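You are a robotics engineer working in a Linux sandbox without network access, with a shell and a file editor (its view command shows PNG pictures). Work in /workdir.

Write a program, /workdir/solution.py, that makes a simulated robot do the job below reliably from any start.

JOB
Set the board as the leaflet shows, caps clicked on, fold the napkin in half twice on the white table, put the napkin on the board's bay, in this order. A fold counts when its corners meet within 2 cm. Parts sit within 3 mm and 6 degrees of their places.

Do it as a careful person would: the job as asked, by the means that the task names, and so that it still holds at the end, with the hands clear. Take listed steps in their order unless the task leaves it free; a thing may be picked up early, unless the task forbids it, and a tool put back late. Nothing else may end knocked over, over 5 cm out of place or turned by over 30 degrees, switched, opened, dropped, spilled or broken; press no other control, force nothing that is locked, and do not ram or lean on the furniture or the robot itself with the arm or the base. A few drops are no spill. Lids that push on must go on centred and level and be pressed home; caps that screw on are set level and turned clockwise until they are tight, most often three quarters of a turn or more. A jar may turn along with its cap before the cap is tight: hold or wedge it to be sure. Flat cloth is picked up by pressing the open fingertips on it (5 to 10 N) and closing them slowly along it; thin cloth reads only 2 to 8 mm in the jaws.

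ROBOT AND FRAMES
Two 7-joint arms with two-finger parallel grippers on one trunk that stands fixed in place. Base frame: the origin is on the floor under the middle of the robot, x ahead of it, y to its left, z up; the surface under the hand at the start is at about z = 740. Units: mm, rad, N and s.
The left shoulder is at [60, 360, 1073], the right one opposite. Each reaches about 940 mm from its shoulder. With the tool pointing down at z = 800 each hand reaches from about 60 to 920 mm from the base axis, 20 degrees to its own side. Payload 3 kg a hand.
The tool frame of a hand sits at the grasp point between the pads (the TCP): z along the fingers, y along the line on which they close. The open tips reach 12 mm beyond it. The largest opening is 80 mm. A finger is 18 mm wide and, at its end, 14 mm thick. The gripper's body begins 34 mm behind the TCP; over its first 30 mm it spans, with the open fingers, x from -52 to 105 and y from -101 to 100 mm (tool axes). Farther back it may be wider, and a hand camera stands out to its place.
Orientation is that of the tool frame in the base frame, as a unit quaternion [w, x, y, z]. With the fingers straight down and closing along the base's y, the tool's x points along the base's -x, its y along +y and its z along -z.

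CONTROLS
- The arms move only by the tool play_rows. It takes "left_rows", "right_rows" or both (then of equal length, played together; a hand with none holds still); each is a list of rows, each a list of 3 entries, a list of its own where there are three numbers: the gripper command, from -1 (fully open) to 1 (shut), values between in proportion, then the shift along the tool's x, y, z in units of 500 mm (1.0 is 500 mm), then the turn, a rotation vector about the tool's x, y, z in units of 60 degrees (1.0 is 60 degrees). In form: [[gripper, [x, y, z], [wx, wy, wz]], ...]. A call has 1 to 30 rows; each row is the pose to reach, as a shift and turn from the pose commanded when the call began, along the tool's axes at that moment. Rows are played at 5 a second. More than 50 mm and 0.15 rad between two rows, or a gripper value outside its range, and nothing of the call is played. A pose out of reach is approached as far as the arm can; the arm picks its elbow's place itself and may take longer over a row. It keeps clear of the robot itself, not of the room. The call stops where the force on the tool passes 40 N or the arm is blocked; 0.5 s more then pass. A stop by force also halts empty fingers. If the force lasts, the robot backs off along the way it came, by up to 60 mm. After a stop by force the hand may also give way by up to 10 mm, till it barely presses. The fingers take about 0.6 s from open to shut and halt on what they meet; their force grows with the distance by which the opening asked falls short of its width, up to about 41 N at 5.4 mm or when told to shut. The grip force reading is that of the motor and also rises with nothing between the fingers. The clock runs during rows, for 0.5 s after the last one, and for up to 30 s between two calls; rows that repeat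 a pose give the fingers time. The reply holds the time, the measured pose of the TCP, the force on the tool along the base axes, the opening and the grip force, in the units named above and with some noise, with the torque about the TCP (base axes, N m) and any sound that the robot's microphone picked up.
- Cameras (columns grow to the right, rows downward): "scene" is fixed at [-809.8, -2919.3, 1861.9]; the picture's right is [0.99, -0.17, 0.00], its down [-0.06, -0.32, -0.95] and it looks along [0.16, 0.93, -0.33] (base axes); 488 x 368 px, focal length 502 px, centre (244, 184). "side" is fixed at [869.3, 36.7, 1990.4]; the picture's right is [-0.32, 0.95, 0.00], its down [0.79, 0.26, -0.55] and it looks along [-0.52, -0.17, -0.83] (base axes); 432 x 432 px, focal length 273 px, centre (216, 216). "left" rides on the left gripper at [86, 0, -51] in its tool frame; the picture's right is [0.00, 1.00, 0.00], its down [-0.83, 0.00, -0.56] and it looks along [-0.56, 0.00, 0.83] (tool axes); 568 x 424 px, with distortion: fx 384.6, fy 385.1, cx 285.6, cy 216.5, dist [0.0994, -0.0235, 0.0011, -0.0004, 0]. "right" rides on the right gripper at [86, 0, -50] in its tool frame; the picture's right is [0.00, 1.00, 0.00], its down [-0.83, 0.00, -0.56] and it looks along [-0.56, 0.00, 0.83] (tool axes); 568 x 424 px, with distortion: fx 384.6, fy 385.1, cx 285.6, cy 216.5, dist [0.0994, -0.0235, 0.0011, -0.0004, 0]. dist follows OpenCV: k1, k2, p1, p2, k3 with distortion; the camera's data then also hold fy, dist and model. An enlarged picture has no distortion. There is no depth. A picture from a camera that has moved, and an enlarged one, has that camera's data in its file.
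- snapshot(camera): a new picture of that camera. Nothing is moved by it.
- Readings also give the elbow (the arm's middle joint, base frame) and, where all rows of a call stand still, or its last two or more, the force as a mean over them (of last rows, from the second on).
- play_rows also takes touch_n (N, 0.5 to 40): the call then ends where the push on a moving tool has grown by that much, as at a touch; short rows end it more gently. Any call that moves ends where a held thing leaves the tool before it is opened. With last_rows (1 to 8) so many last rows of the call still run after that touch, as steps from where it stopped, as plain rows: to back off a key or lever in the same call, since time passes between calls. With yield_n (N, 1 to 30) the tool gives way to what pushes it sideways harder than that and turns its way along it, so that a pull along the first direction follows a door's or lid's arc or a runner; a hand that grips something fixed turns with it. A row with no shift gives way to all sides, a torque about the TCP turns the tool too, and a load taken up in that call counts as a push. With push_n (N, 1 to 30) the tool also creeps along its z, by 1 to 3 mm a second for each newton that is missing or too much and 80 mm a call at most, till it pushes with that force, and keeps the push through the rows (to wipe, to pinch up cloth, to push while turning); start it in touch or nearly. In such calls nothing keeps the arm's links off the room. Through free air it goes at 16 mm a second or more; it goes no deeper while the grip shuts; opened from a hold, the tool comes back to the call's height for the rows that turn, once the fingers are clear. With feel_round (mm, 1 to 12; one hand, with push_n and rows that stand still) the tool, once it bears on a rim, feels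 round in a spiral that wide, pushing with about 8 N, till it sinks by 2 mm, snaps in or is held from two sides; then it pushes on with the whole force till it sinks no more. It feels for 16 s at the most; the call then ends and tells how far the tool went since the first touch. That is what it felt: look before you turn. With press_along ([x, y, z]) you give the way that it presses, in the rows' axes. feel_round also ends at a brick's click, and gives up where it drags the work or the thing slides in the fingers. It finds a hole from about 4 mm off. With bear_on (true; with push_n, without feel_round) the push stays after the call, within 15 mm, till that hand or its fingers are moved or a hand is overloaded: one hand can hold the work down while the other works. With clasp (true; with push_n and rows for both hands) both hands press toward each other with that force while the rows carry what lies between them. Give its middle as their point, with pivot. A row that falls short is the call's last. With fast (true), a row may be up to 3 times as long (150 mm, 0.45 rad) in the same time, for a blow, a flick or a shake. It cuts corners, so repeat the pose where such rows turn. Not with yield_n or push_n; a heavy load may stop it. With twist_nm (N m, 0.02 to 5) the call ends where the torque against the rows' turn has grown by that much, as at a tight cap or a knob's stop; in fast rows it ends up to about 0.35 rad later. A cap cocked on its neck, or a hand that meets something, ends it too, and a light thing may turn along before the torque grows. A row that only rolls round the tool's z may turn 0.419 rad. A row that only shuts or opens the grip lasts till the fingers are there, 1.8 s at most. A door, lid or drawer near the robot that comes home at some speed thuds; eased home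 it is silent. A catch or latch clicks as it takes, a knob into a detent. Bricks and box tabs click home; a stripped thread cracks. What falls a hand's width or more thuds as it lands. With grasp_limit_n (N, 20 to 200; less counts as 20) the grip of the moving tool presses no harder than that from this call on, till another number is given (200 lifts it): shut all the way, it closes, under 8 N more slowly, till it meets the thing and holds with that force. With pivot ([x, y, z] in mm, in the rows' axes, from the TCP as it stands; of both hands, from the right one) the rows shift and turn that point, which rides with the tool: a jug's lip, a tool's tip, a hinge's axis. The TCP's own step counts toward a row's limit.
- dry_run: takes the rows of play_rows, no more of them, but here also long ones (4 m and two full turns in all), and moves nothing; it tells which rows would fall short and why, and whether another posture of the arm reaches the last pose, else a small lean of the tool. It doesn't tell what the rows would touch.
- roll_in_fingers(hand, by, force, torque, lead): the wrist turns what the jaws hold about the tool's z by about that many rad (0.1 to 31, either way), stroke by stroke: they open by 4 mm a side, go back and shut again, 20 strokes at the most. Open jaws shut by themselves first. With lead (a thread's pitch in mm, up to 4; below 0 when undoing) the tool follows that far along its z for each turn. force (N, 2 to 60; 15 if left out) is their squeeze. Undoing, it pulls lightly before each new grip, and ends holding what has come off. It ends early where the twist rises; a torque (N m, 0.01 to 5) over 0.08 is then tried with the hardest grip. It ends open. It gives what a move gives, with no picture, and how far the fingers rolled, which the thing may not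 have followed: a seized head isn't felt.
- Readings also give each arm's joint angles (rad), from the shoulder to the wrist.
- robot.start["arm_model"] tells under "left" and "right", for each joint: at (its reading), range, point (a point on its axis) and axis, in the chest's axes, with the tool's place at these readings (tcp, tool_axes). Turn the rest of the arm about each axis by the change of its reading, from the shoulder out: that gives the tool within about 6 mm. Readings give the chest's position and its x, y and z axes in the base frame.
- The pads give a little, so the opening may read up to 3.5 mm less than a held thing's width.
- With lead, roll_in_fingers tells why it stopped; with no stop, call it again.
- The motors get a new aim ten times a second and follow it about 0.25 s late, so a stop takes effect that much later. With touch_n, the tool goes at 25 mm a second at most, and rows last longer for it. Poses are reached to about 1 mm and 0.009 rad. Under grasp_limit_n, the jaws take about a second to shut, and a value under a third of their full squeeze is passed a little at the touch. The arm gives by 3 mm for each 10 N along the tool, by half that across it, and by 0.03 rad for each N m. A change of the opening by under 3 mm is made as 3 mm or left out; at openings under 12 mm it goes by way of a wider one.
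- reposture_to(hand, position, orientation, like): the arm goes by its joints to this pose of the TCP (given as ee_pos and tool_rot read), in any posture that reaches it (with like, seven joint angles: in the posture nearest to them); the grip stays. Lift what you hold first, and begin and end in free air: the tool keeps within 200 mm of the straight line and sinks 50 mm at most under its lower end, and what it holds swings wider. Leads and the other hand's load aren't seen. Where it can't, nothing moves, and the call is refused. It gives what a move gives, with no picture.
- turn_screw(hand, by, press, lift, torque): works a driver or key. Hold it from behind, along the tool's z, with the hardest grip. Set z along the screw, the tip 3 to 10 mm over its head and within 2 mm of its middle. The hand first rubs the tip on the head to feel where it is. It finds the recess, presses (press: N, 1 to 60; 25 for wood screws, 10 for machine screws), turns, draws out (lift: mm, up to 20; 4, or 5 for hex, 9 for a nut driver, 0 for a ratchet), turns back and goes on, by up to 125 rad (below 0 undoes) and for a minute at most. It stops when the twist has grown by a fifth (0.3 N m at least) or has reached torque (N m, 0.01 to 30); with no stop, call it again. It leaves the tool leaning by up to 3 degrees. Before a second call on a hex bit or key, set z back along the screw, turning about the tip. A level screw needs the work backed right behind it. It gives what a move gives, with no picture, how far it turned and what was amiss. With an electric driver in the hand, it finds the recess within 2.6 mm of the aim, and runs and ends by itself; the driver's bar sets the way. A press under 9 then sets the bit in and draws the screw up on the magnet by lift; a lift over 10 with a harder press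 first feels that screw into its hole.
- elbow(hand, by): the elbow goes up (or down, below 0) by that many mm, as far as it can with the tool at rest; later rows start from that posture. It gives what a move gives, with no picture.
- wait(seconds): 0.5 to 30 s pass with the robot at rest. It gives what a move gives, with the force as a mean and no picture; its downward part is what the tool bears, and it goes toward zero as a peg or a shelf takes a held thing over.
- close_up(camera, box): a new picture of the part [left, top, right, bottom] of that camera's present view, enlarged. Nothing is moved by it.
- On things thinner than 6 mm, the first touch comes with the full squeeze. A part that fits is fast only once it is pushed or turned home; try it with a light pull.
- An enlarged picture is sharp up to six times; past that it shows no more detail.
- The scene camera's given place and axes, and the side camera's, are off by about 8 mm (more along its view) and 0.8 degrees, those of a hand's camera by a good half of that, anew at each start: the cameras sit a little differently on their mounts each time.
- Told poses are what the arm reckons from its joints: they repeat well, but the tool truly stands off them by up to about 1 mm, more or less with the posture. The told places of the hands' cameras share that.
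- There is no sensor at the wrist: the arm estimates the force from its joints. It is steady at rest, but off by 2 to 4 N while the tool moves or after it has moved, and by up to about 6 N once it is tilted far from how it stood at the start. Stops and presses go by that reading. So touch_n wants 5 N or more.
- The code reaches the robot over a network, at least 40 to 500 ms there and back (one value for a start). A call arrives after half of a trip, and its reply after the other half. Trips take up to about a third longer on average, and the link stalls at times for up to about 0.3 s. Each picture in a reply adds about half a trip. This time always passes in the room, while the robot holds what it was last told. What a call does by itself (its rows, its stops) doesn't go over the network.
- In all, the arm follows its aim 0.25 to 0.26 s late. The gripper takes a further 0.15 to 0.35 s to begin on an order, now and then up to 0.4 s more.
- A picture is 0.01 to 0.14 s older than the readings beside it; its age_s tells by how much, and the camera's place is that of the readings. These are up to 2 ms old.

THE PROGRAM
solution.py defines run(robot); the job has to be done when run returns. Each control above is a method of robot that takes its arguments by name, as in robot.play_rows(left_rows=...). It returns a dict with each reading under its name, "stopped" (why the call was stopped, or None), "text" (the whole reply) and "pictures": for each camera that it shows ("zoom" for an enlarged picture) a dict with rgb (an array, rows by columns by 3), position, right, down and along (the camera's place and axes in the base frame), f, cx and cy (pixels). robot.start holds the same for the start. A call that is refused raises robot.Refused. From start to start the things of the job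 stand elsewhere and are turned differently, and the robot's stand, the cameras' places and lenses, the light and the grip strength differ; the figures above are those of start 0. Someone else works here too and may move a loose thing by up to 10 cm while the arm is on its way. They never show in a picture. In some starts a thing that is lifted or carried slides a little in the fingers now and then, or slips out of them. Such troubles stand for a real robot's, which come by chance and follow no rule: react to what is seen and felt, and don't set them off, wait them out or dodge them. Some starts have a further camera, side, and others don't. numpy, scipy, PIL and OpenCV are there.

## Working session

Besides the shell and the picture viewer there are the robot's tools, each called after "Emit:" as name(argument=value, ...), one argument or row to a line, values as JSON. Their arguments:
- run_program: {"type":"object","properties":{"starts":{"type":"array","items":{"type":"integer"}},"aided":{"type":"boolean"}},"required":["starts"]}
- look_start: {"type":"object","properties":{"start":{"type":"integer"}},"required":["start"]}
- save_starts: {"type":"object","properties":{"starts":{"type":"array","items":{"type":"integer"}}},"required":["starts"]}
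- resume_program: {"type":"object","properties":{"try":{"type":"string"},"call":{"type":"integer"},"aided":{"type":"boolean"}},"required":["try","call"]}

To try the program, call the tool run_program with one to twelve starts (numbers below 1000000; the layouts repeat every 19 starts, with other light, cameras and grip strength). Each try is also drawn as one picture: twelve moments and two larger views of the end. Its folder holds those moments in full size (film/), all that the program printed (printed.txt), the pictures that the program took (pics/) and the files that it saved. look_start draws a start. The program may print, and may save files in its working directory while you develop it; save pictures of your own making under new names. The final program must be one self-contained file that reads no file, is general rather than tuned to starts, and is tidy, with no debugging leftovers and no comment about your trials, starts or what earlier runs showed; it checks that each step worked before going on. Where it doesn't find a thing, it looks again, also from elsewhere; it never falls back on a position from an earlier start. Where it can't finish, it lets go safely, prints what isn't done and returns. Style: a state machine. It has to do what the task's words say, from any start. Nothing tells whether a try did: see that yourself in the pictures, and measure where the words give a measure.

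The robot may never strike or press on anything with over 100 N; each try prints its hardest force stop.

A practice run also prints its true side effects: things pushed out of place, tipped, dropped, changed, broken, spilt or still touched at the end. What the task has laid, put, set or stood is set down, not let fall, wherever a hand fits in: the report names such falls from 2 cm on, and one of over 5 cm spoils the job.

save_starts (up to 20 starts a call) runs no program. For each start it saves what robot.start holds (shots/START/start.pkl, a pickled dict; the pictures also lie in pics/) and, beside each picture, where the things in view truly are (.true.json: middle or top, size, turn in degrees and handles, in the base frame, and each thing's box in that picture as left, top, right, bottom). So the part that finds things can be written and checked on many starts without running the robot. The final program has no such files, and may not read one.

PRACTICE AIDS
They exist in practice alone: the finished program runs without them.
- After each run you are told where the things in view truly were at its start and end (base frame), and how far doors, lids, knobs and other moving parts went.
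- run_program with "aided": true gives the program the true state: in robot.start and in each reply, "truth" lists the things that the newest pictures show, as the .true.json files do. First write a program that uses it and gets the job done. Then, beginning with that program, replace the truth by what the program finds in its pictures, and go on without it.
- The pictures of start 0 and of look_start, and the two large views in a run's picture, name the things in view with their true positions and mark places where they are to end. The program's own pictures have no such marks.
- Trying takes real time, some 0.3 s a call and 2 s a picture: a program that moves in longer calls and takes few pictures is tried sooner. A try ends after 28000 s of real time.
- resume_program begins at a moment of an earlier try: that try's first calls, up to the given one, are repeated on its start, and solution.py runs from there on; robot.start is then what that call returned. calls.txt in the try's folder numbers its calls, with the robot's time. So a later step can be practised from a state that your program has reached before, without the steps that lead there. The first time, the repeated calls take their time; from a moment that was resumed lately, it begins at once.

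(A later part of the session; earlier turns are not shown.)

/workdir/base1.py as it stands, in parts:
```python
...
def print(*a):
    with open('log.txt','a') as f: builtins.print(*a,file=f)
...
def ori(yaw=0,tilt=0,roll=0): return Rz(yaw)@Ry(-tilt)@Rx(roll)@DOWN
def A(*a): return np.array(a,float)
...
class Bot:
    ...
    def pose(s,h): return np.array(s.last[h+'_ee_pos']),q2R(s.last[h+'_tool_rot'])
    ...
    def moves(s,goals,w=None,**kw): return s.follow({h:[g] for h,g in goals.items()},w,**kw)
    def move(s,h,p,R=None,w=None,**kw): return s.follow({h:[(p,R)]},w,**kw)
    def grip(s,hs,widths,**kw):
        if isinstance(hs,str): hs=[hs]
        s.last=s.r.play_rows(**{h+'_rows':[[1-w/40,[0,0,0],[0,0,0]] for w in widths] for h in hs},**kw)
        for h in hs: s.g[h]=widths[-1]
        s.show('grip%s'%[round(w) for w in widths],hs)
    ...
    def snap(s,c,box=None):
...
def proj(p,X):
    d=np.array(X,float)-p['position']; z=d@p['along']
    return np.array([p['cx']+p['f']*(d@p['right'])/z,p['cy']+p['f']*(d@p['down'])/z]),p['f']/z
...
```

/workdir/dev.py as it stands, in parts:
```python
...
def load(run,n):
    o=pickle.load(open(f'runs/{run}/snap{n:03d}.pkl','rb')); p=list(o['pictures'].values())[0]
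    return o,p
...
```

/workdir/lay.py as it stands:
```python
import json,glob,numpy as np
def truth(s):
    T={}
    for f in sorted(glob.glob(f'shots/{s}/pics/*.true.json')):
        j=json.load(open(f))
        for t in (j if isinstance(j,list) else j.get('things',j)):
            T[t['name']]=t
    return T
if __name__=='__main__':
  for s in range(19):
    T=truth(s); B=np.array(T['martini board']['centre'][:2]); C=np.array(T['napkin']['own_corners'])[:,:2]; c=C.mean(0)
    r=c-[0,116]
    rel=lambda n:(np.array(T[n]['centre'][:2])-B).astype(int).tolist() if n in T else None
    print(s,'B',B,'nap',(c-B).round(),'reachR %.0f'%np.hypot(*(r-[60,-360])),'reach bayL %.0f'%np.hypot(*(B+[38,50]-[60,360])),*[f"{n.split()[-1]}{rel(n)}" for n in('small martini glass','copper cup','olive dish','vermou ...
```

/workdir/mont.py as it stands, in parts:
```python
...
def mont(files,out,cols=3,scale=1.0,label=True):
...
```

View /workdir/v/a.png

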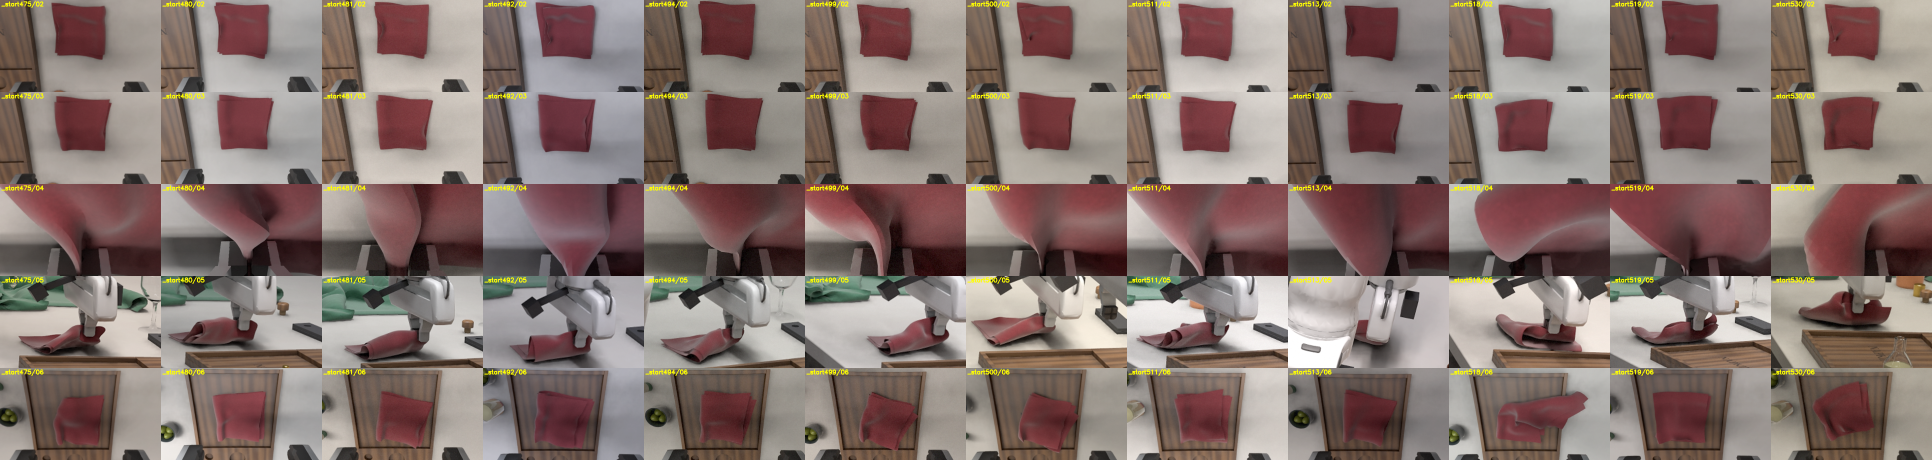

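```bash
cd /workdir
ls runs/ | tr '\n' ' ' | cut -c1-1500; ls runs/005_start6; cat runs/005_start6/log.txt | cut -c1-200 | head -60; python lay.py; cat shots/0/pics/*left*.true.json | head -60
```

```text
002_start0 003_start6 004_start5 004_start6 005_start25 005_start44 005_start6 005_start63 006_start25 006_start44 006_start63 007_start25 008_start25 008_start44 008_start63 009_start25 010_start25 011_start25 012_start19 012_start24 012_start25 012_start26 012_start30 012_start35 013_start24 014_start36 014_start38 014_start43 014_start44 015_start55 015_start57 015_start62 015_start63 016_start100 016_start74 016_start76 016_start81 016_start82 016_start95 017_start114 017_start119 017_start120 017_start133 017_start138 017_start139 017_start152 018_start171 018_start176 018_start177 018_start188 018_start190 018_start195 018_start196 018_start207 019_start95 020_start38 021_start209 021_start214 021_start215 021_start226 021_start228 021_start233 021_start234 021_start245 022_start247 022_start252 022_start264 022_start266 022_start271 022_start272 022_start283 023_start285 023_start290 023_start291 023_start302 023_start304 023_start309 023_start310 023_start321 024_start323 024_start328 024_start329 024_start340 024_start342 024_start347 024_start348 024_start359 025_start361 025_start366 025_start367 025_start378 025_start380 025_start385 025_start386 025_start397 025_start399 025_start404 025_start405 025_start416 026_start361 027_start418 027_start423 027_start424 027_start435 027_start437 027_start442 027_start443 027_start454 027_start456 027_start461 027_start462 027_start473 028_start475 028_start480 028_start481 028_start492 028_start494 028_start499 028_start50
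calls.txt
film
film.png
log.txt
pics
printed.txt
snap001.pkl
snap002.pkl
snap003.pkl
snap004.pkl
snap005.pkl
snap006.pkl
snap007.pkl
snap008.pkl
snap009.pkl
snap010.pkl
snap011.pkl
snap012.pkl
snap013.pkl
snap014.pkl
snap015.pkl
snap016.pkl
snap017.pkl
snap018.pkl
snap019.pkl
snap020.pkl
snap021.pkl
solution.py
move t=1.4 real=2 None left p=[559.7, 330.2, 999.7] F=[0.7, -1.1, 3.1] w=80.0 gf=0.0
move t=3.7 real=4 None right p=[604.7, -243.2, 916.0] F=[1.6, -0.4, 0.6] w=80.0 gf=0.1
   snap 1 right [[396, 239, 741], [377, -20, 742], [639, -42, 741], [658, 217, 741]] 742.0 1.0
   snap 2 right [[396, 239, 741], [377, -20, 742], [639, -42, 741], [658, 217, 741]] 742.0 1.0
move t=5.6 real=9 None right p=[451.1, -275.1, 908.9] F=[2.9, 0.4, 0.2] w=80.0 gf=0.0
   snap 3 right [[396, 239, 741], [377, -20, 742], [639, -42, 741], [658, 217, 741]] 742.0 1.0
   snap 4 right [[396, 239, 741], [377, -20, 742], [639, -42, 741], [658, 217, 741]] 742.0 1.0
move t=10.1 real=16 None right p=[362.8, -256.5, 884.8] F=[1.6, -1.2, -0.5] w=80.0 gf=0.0
   snap 5 right [[396, 239, 741], [377, -20, 742], [639, -42, 741], [658, 217, 741]] 742.0 1.0
   snap 6 right [[396, 239, 741], [377, -20, 742], [639, -42, 741], [658, 217, 741]] 742.0 1.0
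move t=14.3 real=22 None right p=[712.6, -207.8, 1003.3] F=[2.6, -0.1, 0.1] w=80.0 gf=0.1
   snap 7 right [[396, 239, 741], [377, -20, 742], [639, -42, 741], [658, 217, 741]] 742.0 1.0
   snap 8 right [[396, 239, 741], [377, -20, 742], [639, -42, 741], [658, 217, 741]] 742.0 1.0
move t=17.6 real=28 None right p=[548.8, -211.3, 965.7] F=[3.0, 0.4, -0.1] w=80.0 gf=0.0
   snap 9 right [[396, 239, 741], [377, -20, 742], [639, -42, 741], [658, 217, 741]] 742.0 1.0
   snap 10 right [[396, 239, 741], [377, -20, 742], [639, -42, 741], [658, 217, 741]] 742.0 1.0
move t=20.5 real=33 None right p=[560.6, -45.5, 893.2] F=[2.5, -1.1, 0.4] w=80.0 gf=0.1
   snap 11 right [[396, 239, 741], [377, -20, 742], [639, -42, 741], [658, 217, 741]] 742.0 1.0
   snap 12 right [[396, 239, 741], [377, -20, 742], [639, -42, 741], [658, 217, 741]] 742.0 1.0
move t=22.4 real=37 None right p=[649.5, -72.5, 883.6] F=[1.4, 0.6, -0.4] w=80.0 gf=0.0
   snap 13 right [[396, 239, 741], [377, -20, 742], [639, -42, 741], [658, 217, 741]] 742.0 1.0
   snap 14 right [[396, 239, 741], [377, -20, 742], [639, -42, 741], [658, 217, 741]] 742.0 1.0
move t=25.0 real=42 None right p=[499.7, -300.0, 999.2] F=[3.2, 0.2, 0.7] w=80.0 gf=0.0
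move t=27.7 real=45 None left p=[602.6, 185.1, 850.2] F=[0.9, 0.6, 2.0] w=80.0 gf=0.1
   snap 15 left [[396, 239, 741], [377, -20, 742], [639, -42, 741], [658, 217, 741]] 742.0 1.0
   snap 16 left [[396, 239, 741], [377, -20, 742], [639, -42, 741], [658, 217, 741]] 742.0 1.0
move t=29.2 real=48 None left p=[612.7, 234.2, 918.2] F=[2.3, 0.5, 1.9] w=80.0 gf=0.1
   snap 17 left [[396, 239, 741], [377, -20, 742], [639, -42, 741], [658, 217, 741]] 742.0 1.0
   snap 18 left [[396, 239, 741], [377, -20, 742], [639, -42, 741], [658, 217, 741]] 742.0 1.0
move t=35.4 real=57 None left p=[561.0, 248.3, 999.9] F=[1.9, 0.3, 2.7] w=80.0 gf=0.2
move t=36.9 real=59 None right p=[560.3, -170.6, 1000.5] F=[2.2, -0.4, 0.5] w=80.0 gf=0.0
   snap 19 left [[396, 239, 741], [377, -20, 742], [639, -42, 741], [658, 217, 741]] 742.0 1.0
move t=39.8 real=63 None right p=[559.9, -169.7, 1000.2] F=[1.6, -0.7, 0.8] w=80.0 gf=0.2
   snap 20 left [[396, 239, 741], [377, -20, 742], [639, -42, 741], [658, 217, 741]] 742.0 1.0
move t=45.1 real=71 None right p=[560.0, -170.6, 999.6] F=[4.2, 1.3, 1.0] w=80.0 gf=0.0
   snap 21 left [[396, 239, 741], [377, -20, 742], [639, -42, 741], [658, 217, 741]] 742.0 1.0
0 B [ 515. -160.] nap [-40. 268.] reachR 543 reach bayL 681 glass[160, 382] cup[137, 157] dish[-64, -151] atomiser[-131, -170] carafe[262, -179] stopper[250, 339] cap[206, -30] holder[145, 264] leaflet[412, 24]
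1 B [ 565. -110.] nap [-40. 268.] reachR 614 reach bayL 686 glass[144, 388] cup[197, 162] dish[3, -149] atomiser[216, -145] carafe[209, -81] stopper[207, 349] cap[39, 153] holder[145, 264] leafletNone
2 B [ 565. -210.] nap [-61. 322.] reachR 569 reach bayL 752 glass[220, 344] cup[213, 184] dish[142, -204] atomiser[61, -177] carafe[210, -103] stopper[197, 11] cap[67, 139] holderNone leafletNone
3 B [665. -60.] nap [-40. 268.] reachR 723 reach bayL 742 glass[190, 465] cup[170, 163] dish[-33, -153] atomiser[-124, -168] carafe[182, -154] stopper[51, 267] cap[201, -71] holder[145, 264] leafletNone
4 B [ 615. -110.] nap [-40. 268.] reachR 653 reach bayL 727 glass[179, 490] cup[218, 244] dish[62, -222] atomiser[-175, -194] carafe[-121, -146] stopper[54, 241] cap[2, 224] holder[145, 264] leafletNone
5 B [ 565. -160.] nap [-53. 275.] reachR 577 reach bayL 718 glass[252, 331] cup[204, 159] dish[-18, -173] atomiser[-127, -195] carafe[212, 61] stopper[162, 449] cap[217, 322] holder[152, 284] leafletNone
6 B [ 565. -210.] nap [-48. 308.] reachR 572 reach bayL 752 glass[249, 444] cup[166, 164] dish[-92, -177] atomiser[-4, -195] carafe[149, -164] stopper[172, 394] cap[233, 223] holder[145, 264] leafletNone
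7 B [ 465. -210.] nap [-62. 278.] reachR 463 reach bayL 683 glass[251, 380] cup[215, 218] dish[-40, -178] atomiser[91, -165] carafe[168, -173] stopperNone capNone holder[138, 298] leaflet[376, 21]
8 B [ 615. -160.] nap [-40. 268.] reachR 623 reach bayL 757 glass[58, 442] cup[152, 164] dish[275, -171] atomiser[15, -165] carafe[-48, -152] stopper[56, 169] cap[229, 357] holder[145, 264] leafletNone
9 B [ 615. -110.] nap [-40. 268.] reachR 653 reach bayL 727 glass[168, 378] cup[208, 168] dish[167, -158] atomiser[-166, -140] carafe[80, -153] stopper[229, 280] cap[46, 301] holder[145, 264] leafletNone
10 B [ 615. -160.] nap [-38. 340.] reachR 669 reach bayL 757 glass[162, 425] cup[157, 157] dish[-56, -216] atomiser[164, -154] carafe[88, -183] stopper[205, 215] cap[15, 136] holder[145, 264] leafletNone
11 B [ 515. -160.] nap [-40. 268.] reachR 543 reach bayL 681 glass[118, 459] cup[159, 159] dish[-8, -175] atomiser[132, -144] carafe[227, -200] stopperNone cap[211, -26] holder[145, 264] leafletNone
12 B [565. -10.] nap [-41. 268.] reachR 683 reach bayL 630 glass[247, 390] cup[74, 465] dish[85, -173] atomiser[-78, -169] carafe[217, -101] stopper[46, 312] cap[56, 199] holder[145, 264] leafletNone
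13 B [ 565. -210.] nap [-40. 268.] reachR 554 reach bayL 752 glass[186, 440] cup[216, 113] dish[156, -159] atomiser[-92, -184] carafe[82, -170] stopper[233, 220] cap[32, 229] holder[145, 264] leafletNone
14 B [ 565. -110.] nap [-40. 268.] reachR 614 reach bayL 686 glass[237, 389] cup[111, 510] dish[25, -166] atomiser[-52, -189] carafe[166, -163] stopper[178, 164] cap[43, 221] holder[145, 264] leaflet[325, 29]
15 B [ 615. -160.] nap [-40. 268.] reachR 623 reach bayL 757 glass[190, 373] cup[67, 439] dish[16, -155] atomiser[-169, -154] carafe[174, -169] stopper[142, 165] cap[92, 246] holder[145, 264] leafletNone
16 B [ 465. -160.] nap [-40. 268.] reachR 506 reach bayL 646 glass[231, 359] cup[122, 153] dish[19, -161] atomiser[-157, -196] carafe[153, -173] stopperNone capNone holder[145, 264] leaflet[303, 28]
17 B [ 515. -210.] nap [-58. 278.] reachR 505 reach bayL 717 glass[243, 300] cup[131, 504] dish[-156, -158] atomiser[193, -208] carafe[-82, -152] stopper[126, 381] cap[127, 428] holder[145, 264] leaflet[389, 16]
18 B [615. -60.] nap [-47. 326.] reachR 720 reach bayL 699 glass[143, 432] cup[135, 169] dish[-91, -198] atomiser[215, -165] carafe[69, -151] stopper[52, 131] cap[222, 321] holderNone leafletNone
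{"time_s": 0.0, "things": [{"name": "small martini glass", "centre": [675.0, 222.0, 796.0], "size": [58.0, 55.0, 112.0], "yaw": 63.0, "tilt": 0, "foot_top_z": [740.0, 852.0], "box": [326, 61, 437, 197]}, {"name": "copper cup", "centre": [652.0, -3.0, 761.0], "size": [56.0, 56.0, 42.0], "yaw": 176.0, "tilt": 0, "foot_top_z": [740.0, 782.0], "box": [5, 27, 114, 121]}, {"name": "olive dish", "centre": [451.0, -311.0, 753.0], "size": [48.0, 48.0, 27.0], "yaw": 174.0, "tilt": 0, "foot_top_z": [740.0, 767.0]}, {"name": "vermouth atomiser", "centre": [384.0, -330.0, 778.0], "size": [21.0, 21.0, 77.0], "yaw": -99.0, "tilt": 0, "foot_top_z": [740.0, 817.0]}, {"name": "small carafe", "centre": [777.0, -339.0, 784.0], "size": [41.0, 41.0, 88.0], "yaw": -33.0, "tilt": 0, "foot_top_z": [740.0, 828.0]}, {"name": "carafe stopper", "centre": [765.0, 179.0, 752.0], "size": [22.0, 22.0, 24.0], "yaw": 30.0, "tilt": 0, "foot_top_z": [740.0, 764.0], "box": [294, 184, 318, 211]}, {"name": "atomiser cap", "centre": [721.0, -190.0, 752.0], "size": [21.0, 21.0, 24.0], "yaw": -12.0, "tilt": 0, "foot_top_z": [740.0, 764.0]}, {"name": "napkin", "centre": [478.0, 105.0, 740.0], "corners": [[345.0, 241.0, 741.0], [341.0, -19.0, 742.0], [604.0, -26.0, 741.0], [608.0, 234.0, 741.0]], "top_z": 742.0, "own_corners": [[345.0, 241.0, 741.0], [341.0, -19.0, 742.0], [604.0, -26.0, 741.0], [608.0, 234.0, 741.0]], "lies_open": 1.0, "box": [117, -3, 387, 13]}, {"name": "white table", "top": [675.0, 410.0, 740.0], "size": [1590.0, 730.0], "yaw": 90.0}, {"name": "board's bay", "top": [450.0, -160.0, 753.0], "size": [192.0, 188.0], "yaw": -90.0}, {"name": "plum bitters bottle", "centre": [607.0, -495.0, 792.0], "size": [45.0, 45.0, 104.0], "yaw": 12.0, "tilt": 0, "foot_top_z": [740.0, 844.0]}, {"name": "lemon bitters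 bottle", "centre": [525.0, -495.0, 792.0], "size": [45.0, 45.0, 104.0], "yaw": 12.0, "tilt": 0, "foot_top_z": [740.0, 844.0]}, {"name": "small holder", "centre": [660.0, 104.0, 746.0], "size": [100.0, 36.0, 12.0], "yaw": -90.0, "tilt": 0, "foot_top_z": [740.0, 752.0], "box": [146, 53, 278, 105]}, {"name": "orange bitters bottle", "centre": [690.0, -495.0, 792.0], "size": [45.0, 45.0, 104.0], "yaw": 0.0, "tilt": 0, "foot_top_z": [740.0, 844.0]}, {"name": "martini board", "centre": [515.0, -160.0, 751.0], "size": [210.0, 335.0, 22.0], "yaw": -90.0, "tilt": 0, "foot_top_z": [740.0, 762.0], "box": [-18, 1, 26, 112]}, {"name": "leaflet", "centre": [927.0, -136.0, 873.0], "size": [420.0, 193.0, 265.0], "yaw": -91.0, "tilt": 0, "foot_top_z": [740.0, 1005.0], "box": [-19, 243, 221, 443]}]}
```

View /workdir/start0/pics/000_side.png

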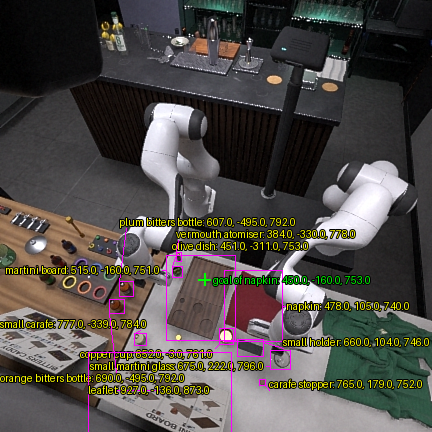

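```bash
cd /workdir; cat mont.py; python - <<'E'
from dev import *
from mont import mont
ims=[]
for n in range(1,19):
    o,p=load('005_start6',n); im=p['rgb'][...,::-1].copy(); cv2.putText(im,str(n),(4,20),0,0.7,(0,255,255),2); ims.append(im)
    print(n,p['rgb'].shape,{k:(np.round(v,2).tolist() if not isinstance(v,str) else v) for k,v in p.items() if k!='rgb'}) if n<3 else None
mont(ims[:12],'v/a.png',4,0.85); mont(ims[12:],'v/b.png',3,1)
E
```

```text
import sys,cv2,numpy as np
def mont(files,out,cols=3,scale=1.0,label=True):
    ims=[cv2.imread(f) if isinstance(f,str) else f for f in files]
    ims=[cv2.resize(i,None,fx=scale,fy=scale,interpolation=cv2.INTER_CUBIC if scale>1 else cv2.INTER_AREA) for i in ims]
    h=max(i.shape[0] for i in ims); w=max(i.shape[1] for i in ims)
    rows=(len(ims)+cols-1)//cols
    M=np.zeros((rows*h,cols*w,3),np.uint8)
    for k,i in enumerate(ims):
        i=i.copy()
        if label and isinstance(files[k],str): cv2.putText(i,files[k][-34:],(3,12),cv2.FONT_HERSHEY_SIMPLEX,0.42,(0,255,255),1)
        M[k//cols*h:k//cols*h+i.shape[0],k%cols*w:k%cols*w+i.shape[1]]=i
    cv2.imwrite(out,M)
if __name__=='__main__':
    mont(sys.argv[4:],sys.argv[1],int(sys.argv[2]),float(sys.argv[3]))
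1 (424, 568, 3) {'position': [542.0, -166.1, 916.7], 'right': [0.77, 0.64, -0.0], 'down': [0.28, -0.33, 0.9], 'along': [0.58, -0.69, -0.43], 'f': 384.6, 'cx': 285.6, 'cy': 216.5, 'fy': 385.1, 'dist': [0.1, -0.02, 0.0, -0.0, 0.0], 'model': 'radial', 'age_s': 0.1}
2 (421, 568, 3) {'position': [541.2, -165.9, 916.6], 'right': [0.77, 0.64, 0.0], 'down': [0.28, -0.33, 0.9], 'along': [0.58, -0.69, -0.43], 'f': 1154.7, 'cx': 290.0, 'cy': 222.5, 'age_s': 0.09}
```

View /workdir/v/a.png

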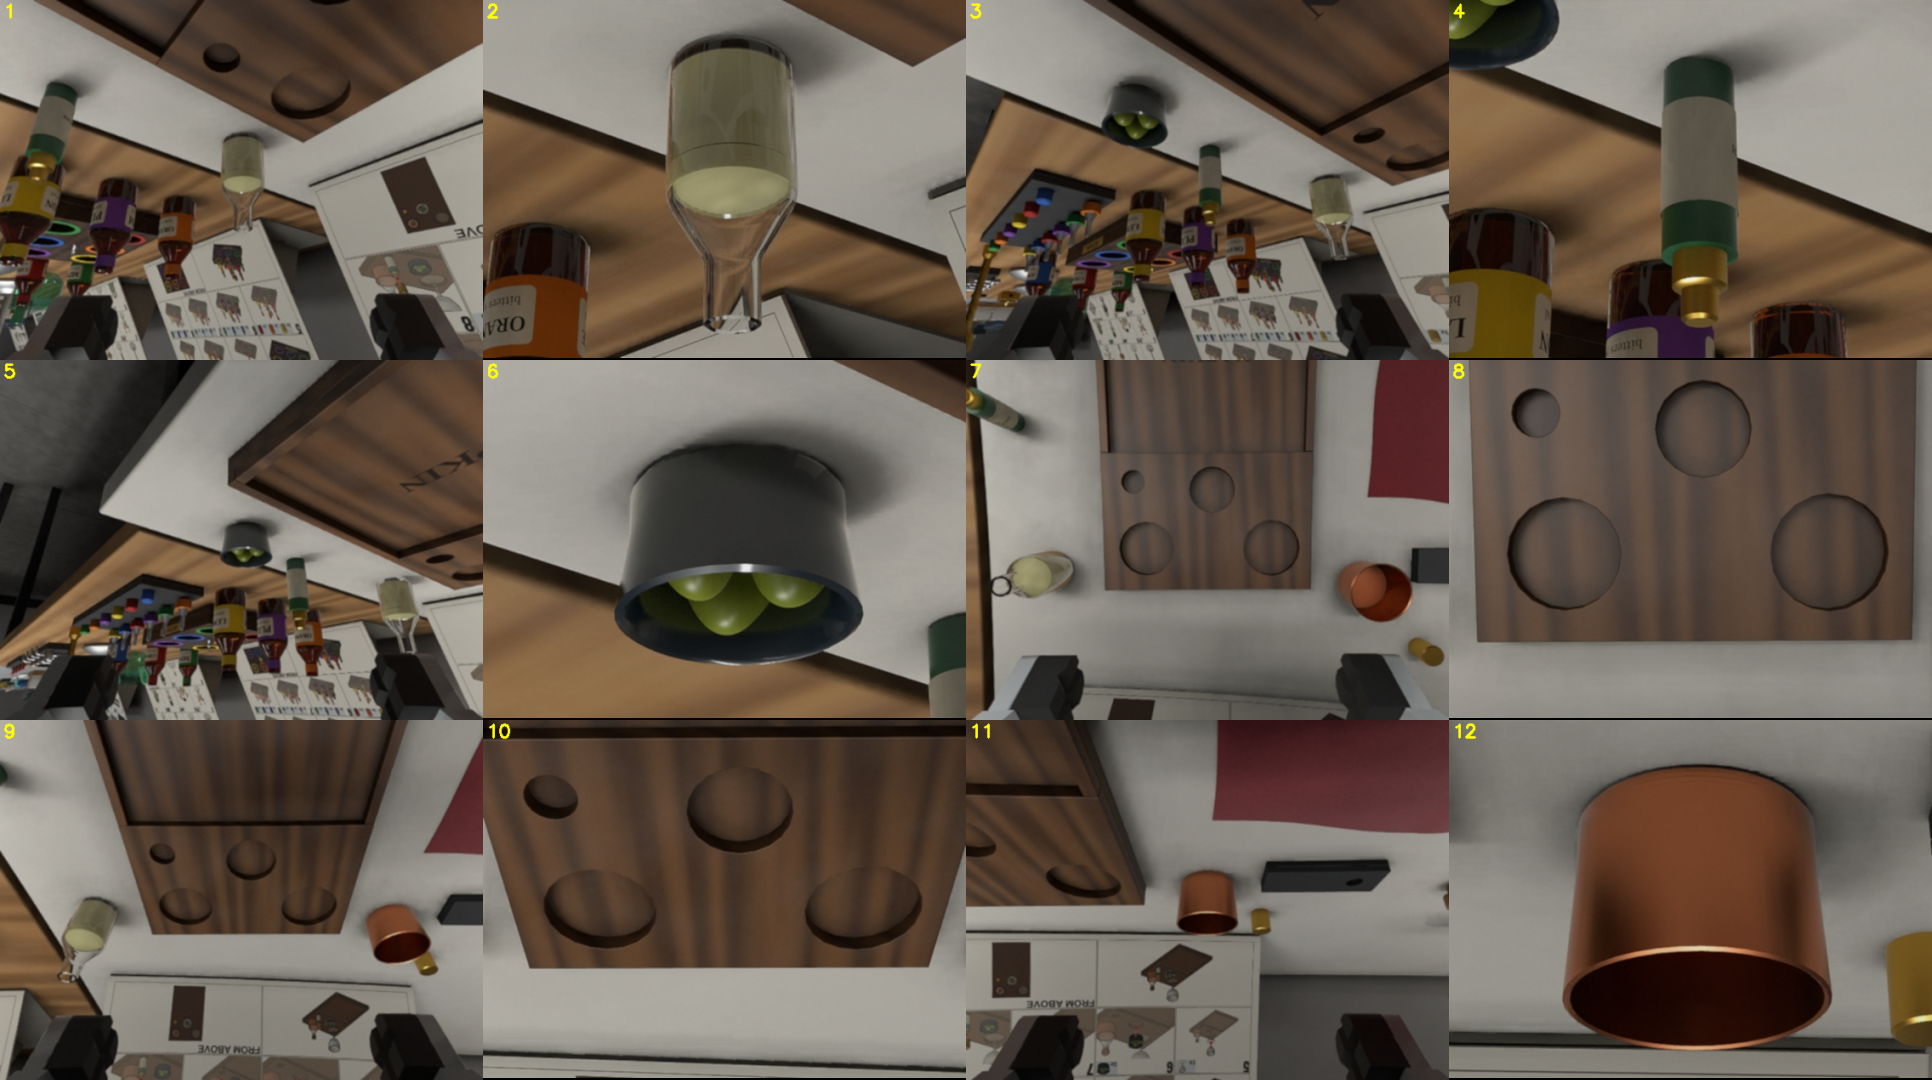

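View /workdir/v/b.png

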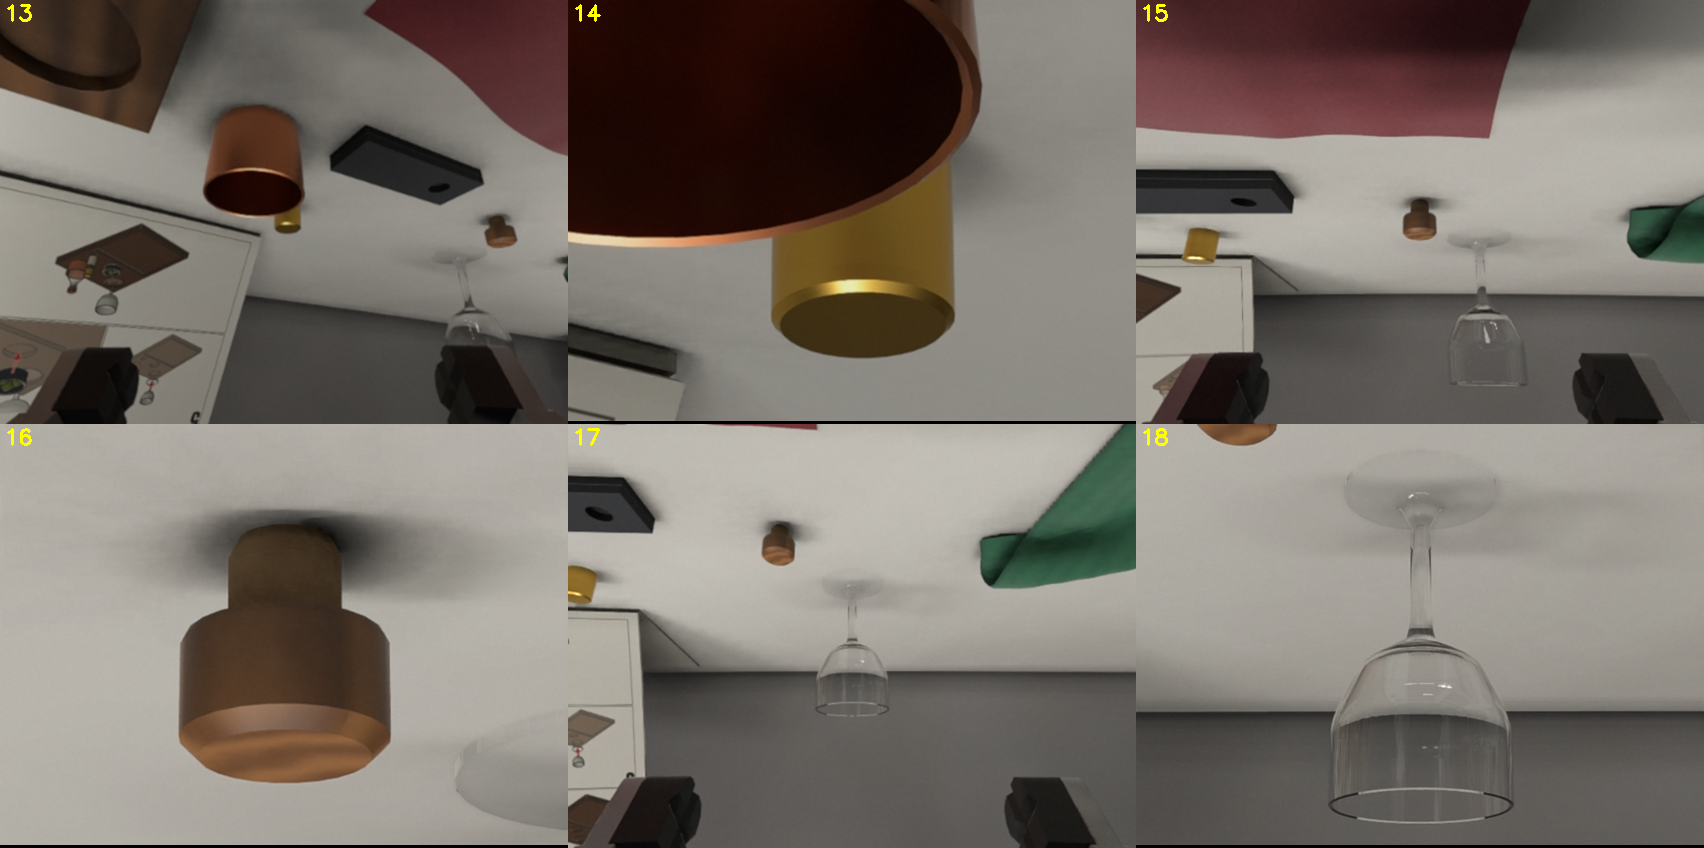

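```bash
cd /workdir; df -h . | tail -1; du -sh runs; python - <<'E'
import pickle,numpy as np
s=pickle.load(open('shots/0/start.pkl','rb'))
print(s.keys()); 
for h in('left','right'):
    m=s['arm_model'][h]
    print(h,m if not isinstance(m,dict) else '')
    if isinstance(m,dict):
        for k,v in m.items(): print(' ',k,v)
for i in range(19):
    s=pickle.load(open(f'shots/{i}/start.pkl','rb')); p=s['pictures']['left']
    print(i,s['left_ee_pos'],s['right_ee_pos'],list(s['pictures']),p['rgb'].shape,p['f'],p['cx'],p['cy'],p['dist'],s['chest position'])
E
```

```text
/dev/vda        252G  2.9G   79G   4% /
1.4G	runs
dict_keys(['stopped', 'text', 'time', 'left_ee_pos', 'left_tool_rot', 'left_contact_force', 'left_torque', 'left_grip_width', 'left_gripper_force', 'left_joint angles', 'left_elbow', 'right_ee_pos', 'right_tool_rot', 'right_contact_force', 'right_torque', 'right_grip_width', 'right_gripper_force', 'right_joint angles', 'right_elbow', 'chest position', 'chest axes', 'pictures', 'arm_model'])
left 
  at [0.21747, 0.28449, 0.10681, 1.8305, -0.03578, 1.02748, 0.33999]
  range [[-2.86234, 2.86234], [-1.72788, 1.72788], [-2.86234, 2.86234], [0.10472, 3.03687], [-2.86234, 2.86234], [-0.57596, 3.12414], [-3.64774, 2.07694]]
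  point [[60.0, 360.0, 0.0], [60.0, 360.0, 0.0], [146.6, 340.9, 303.3], [221.6, 315.3, 280.3], [572.9, 194.8, 152.7], [572.9, 194.8, 152.7], [656.1, 165.6, 45.7]]
  axis [[0.0, 0.0, -1.0], [0.2158, 0.9764, 0.0], [-0.2741, 0.0606, -0.9598], [0.3145, 0.9488, -0.0299], [-0.808, 0.2841, 0.5162], [0.3322, 0.9432, 0.0008], [-0.0011, -0.0004, 1.0]]
  slides [False, False, False, False, False, False, False]
  tcp [656.2, 165.6, -54.3]
  tool_axes [[-1.0, -0.0014, -0.0011], [-0.0014, 1.0, 0.0004], [0.0011, 0.0004, -1.0]]
right 
  at [0.04782, 0.04468, -0.00244, 2.21831, 0.00087, 0.87912, 0.04712]
  range [[-2.86234, 2.86234], [-1.72788, 1.72788], [-2.86234, 2.86234], [0.10472, 3.03687], [-2.86234, 2.86234], [-0.57596, 3.12414], [-3.64774, 2.07694]]
  point [[60.0, -360.0, 0.0], [60.0, -360.0, 0.0], [74.1, -359.3, 315.7], [156.4, -355.6, 312.0], [504.3, -339.8, 130.4], [504.3, -339.8, 130.4], [592.2, -335.8, 23.4]]
  axis [[0.0, 0.0, 1.0], [-0.0478, 0.9989, 0.0], [0.0446, 0.0021, 0.999], [-0.0454, 0.999, -0.0001], [0.769, 0.0349, -0.6383], [-0.0449, 0.999, 0.0005], [-0.0006, 0.0005, -1.0]]
  slides [False, False, False, False, False, False, False]
  tcp [592.1, -335.7, -76.6]
  tool_axes [[-1.0, 0.0023, 0.0006], [0.0023, 1.0, 0.0005], [-0.0006, 0.0005, -1.0]]
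0 [656.0, 165.9, 1018.6] [592.2, -335.5, 996.5] ['scene', 'right', 'left', 'side'] (424, 568, 3) 384.6 285.6 216.5 [ 0.0994 -0.0235  0.0011 -0.0004  0.    ] [-0.1, 0.1, 1072.7]
1 [521.6, 275.1, 1009.8] [512.4, -257.8, 999.4] ['scene', 'right', 'left', 'side'] (424, 568, 3) 384.6 285.6 216.5 [ 0.0994 -0.0235  0.0011 -0.0004  0.    ] [0.1, 0.1, 1073.2]
2 [409.6, 592.5, 1011.0] [530.3, -328.3, 1047.4] ['scene', 'right', 'left', 'side'] (424, 568, 3) 384.6 285.6 216.5 [ 0.0994 -0.0235  0.0011 -0.0004  0.    ] [0.1, 0.1, 1073.0]
3 [583.5, 231.0, 981.5] [561.9, -182.9, 1076.0] ['scene', 'right', 'left', 'side'] (424, 568, 3) 384.6 285.6 216.5 [ 0.0994 -0.0235  0.0011 -0.0004  0.    ] [0.0, -0.1, 1073.0]
4 [607.4, 239.0, 1083.6] [617.4, -295.2, 1007.5] ['scene', 'right', 'left', 'side'] (424, 568, 3) 384.6 285.6 216.5 [ 0.0994 -0.0235  0.0011 -0.0004  0.    ] [0.1, -0.1, 1073.0]
5 [596.6, 266.2, 1002.3] [579.5, -220.4, 1067.9] ['scene', 'right', 'left', 'side'] (424, 568, 3) 384.6 285.6 216.5 [ 0.0994 -0.0235  0.0011 -0.0004  0.    ] [-0.0, -0.0, 1073.1]
6 [564.1, 172.6, 1066.6] [436.4, -298.1, 1026.5] ['scene', 'right', 'left', 'side'] (424, 568, 3) 384.6 285.6 216.5 [ 0.0994 -0.0235  0.0011 -0.0004  0.    ] [-0.2, 0.0, 1073.1]
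7 [663.4, 214.2, 986.8] [532.2, -300.5, 1016.2] ['scene', 'right', 'left', 'side'] (424, 568, 3) 384.6 285.6 216.5 [ 0.0994 -0.0235  0.0011 -0.0004  0.    ] [0.1, 0.1, 1072.8]
8 [593.0, 292.8, 995.4] [464.4, -270.3, 1060.8] ['scene', 'right', 'left', 'side'] (424, 568, 3) 384.6 285.6 216.5 [ 0.0994 -0.0235  0.0011 -0.0004  0.    ] [0.1, -0.0, 1073.0]
9 [562.5, 233.9, 1040.4] [502.0, -174.8, 1087.6] ['scene', 'right', 'left', 'side'] (424, 568, 3) 384.6 285.6 216.5 [ 0.0994 -0.0235  0.0011 -0.0004  0.    ] [0.0, -0.1, 1073.1]
10 [638.8, 203.3, 1003.8] [472.2, -206.1, 1076.8] ['scene', 'right', 'left', 'side'] (424, 568, 3) 384.6 285.6 216.5 [ 0.0994 -0.0235  0.0011 -0.0004  0.    ] [0.0, -0.3, 1073.0]
11 [598.1, 134.5, 1083.3] [584.6, -382.7, 1008.6] ['scene', 'right', 'left', 'side'] (424, 568, 3) 384.6 285.6 216.5 [ 0.0994 -0.0235  0.0011 -0.0004  0.    ] [-0.0, -0.2, 1073.1]
12 [588.7, 346.0, 1064.7] [502.7, -105.7, 1043.7] ['scene', 'right', 'left', 'side'] (424, 568, 3) 384.6 285.6 216.5 [ 0.0994 -0.0235  0.0011 -0.0004  0.    ] [0.1, -0.2, 1073.2]
13 [543.0, 180.5, 990.2] [563.5, -370.2, 1080.3] ['scene', 'right', 'left', 'side'] (424, 568, 3) 384.6 285.6 216.5 [ 0.0994 -0.0235  0.0011 -0.0004  0.    ] [-0.1, 0.1, 1073.0]
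14 [502.7, 247.0, 1047.6] [651.1, -241.2, 1036.7] ['scene', 'right', 'left', 'side'] (424, 568, 3) 384.6 285.6 216.5 [ 0.0994 -0.0235  0.0011 -0.0004  0.    ] [0.1, 0.0, 1072.9]
15 [609.1, 269.4, 1081.3] [469.3, -268.5, 1082.9] ['scene', 'right', 'left', 'side'] (424, 568, 3) 384.6 285.6 216.5 [ 0.0994 -0.0235  0.0011 -0.0004  0.    ] [-0.1, -0.1, 1073.1]
16 [646.5, 165.7, 996.2] [520.4, -287.3, 982.7] ['scene', 'right', 'left', 'side'] (424, 568, 3) 384.6 285.6 216.5 [ 0.0994 -0.0235  0.0011 -0.0004  0.    ] [0.1, -0.0, 1073.0]
17 [545.2, 176.5, 998.2] [521.7, -324.3, 1011.5] ['scene', 'right', 'left', 'side'] (424, 568, 3) 384.6 285.6 216.5 [ 0.0994 -0.0235  0.0011 -0.0004  0.    ] [0.1, -0.0, 1073.0]
18 [428.9, 301.4, 1070.4] [485.1, -187.8, 1001.6] ['scene', 'right', 'left', 'side'] (424, 568, 3) 384.6 285.6 216.5 [ 0.0994 -0.0235  0.0011 -0.0004  0.    ] [-0.2, 0.1, 1072.8]
```

```bash
cd /workdir; cat > exp9.py <<'E'
CAM=A(86,0,-50.5)
def shot(b,h,tag,box=None):
    o=b.snap(h,box); print('SHOT',b.n,h,tag); return o['pictures'][h if box is None else 'zoom']
def go(b,h,p,R):
    b.move(h,p,R); b.grip(h,[80,80])
def eye(b,h,c,yaw,tilt):
    R=ori(yaw,tilt); go(b,h,A(*c)-R@CAM,R)
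SH={'right':A(60,-360),'left':A(60,360)}
def main(b):
    b.moves({'left':([430,560,1080],ori(0)),'right':([480,-200,1100],ori(0,-25))},80); b.grip(H,[80,80]); shot(b,'right','first')
    B=A(*b.truth['martini board']['centre'][:2])
    for h in H:
        s=1 if h=='left' else -1
        k=B+A(-30,s*40); d=k-SH[h]; a=np.degrees(np.arctan2(d[1],d[0]))
        for y in (60,-40,-140):
            go(b,h,[*k,930],ori(a+s*y)); shot(b,h,'cal')
        go(b,h,[*k,1060],ori(0))
        for dy in ((30,-170) if h=='right' else (200,400)):
            eye(b,h,[B[0]-20,B[1]+dy,1160],0,-25); shot(b,h,'survey')
        eye(b,h,[B[0]+10,B[1]+s*20,1040],0,-25); shot(b,h,'board'); shot(b,h,'boardzoom',[130,150,440,380])
        names=['small carafe','olive dish','vermouth atomiser'] if h=='right' else ['small martini glass','copper cup']
        for n in ('carafe stopper','atomiser cap'):
            if n in b.truth and (b.truth[n]['centre'][1]>B[1]+100)==(h=='left'): names.append(n)
        for n in names:
            t=b.truth[n]; c=A(*t['centre']); d=c[:2]-SH[h]; a=np.degrees(np.arctan2(d[1],d[0]))
            p=A(*(c[:2]-d/np.linalg.norm(d)*(30 if np.linalg.norm(d)>740 else 0)),max(900,c[2]+t['size'][2]/2+90))
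            b.move(h,[*b.pose(h)[0][:2],1000],ori(a)); b.move(h,[*p[:2],1000],ori(a))
            go(b,h,p,ori(a)); P=shot(b,h,'hover '+n)
            (u,v),k=proj(P,c); r=k*(max(t['size'])/2+22)
            shot(b,h,'zoom '+n,[max(0,u-r*1.34),max(0,v-r),min(568,u+r*1.34),min(424,v+r)])
        b.move(h,[*b.pose(h)[0][:2],1080],ori(0)); b.move(h,[430,s*560,1080],ori(0))
    pickle.dump(b.truth,open('truth.pkl','wb'))
E
cat base1.py exp9.py > solution.py
```

```text
(no output)
```

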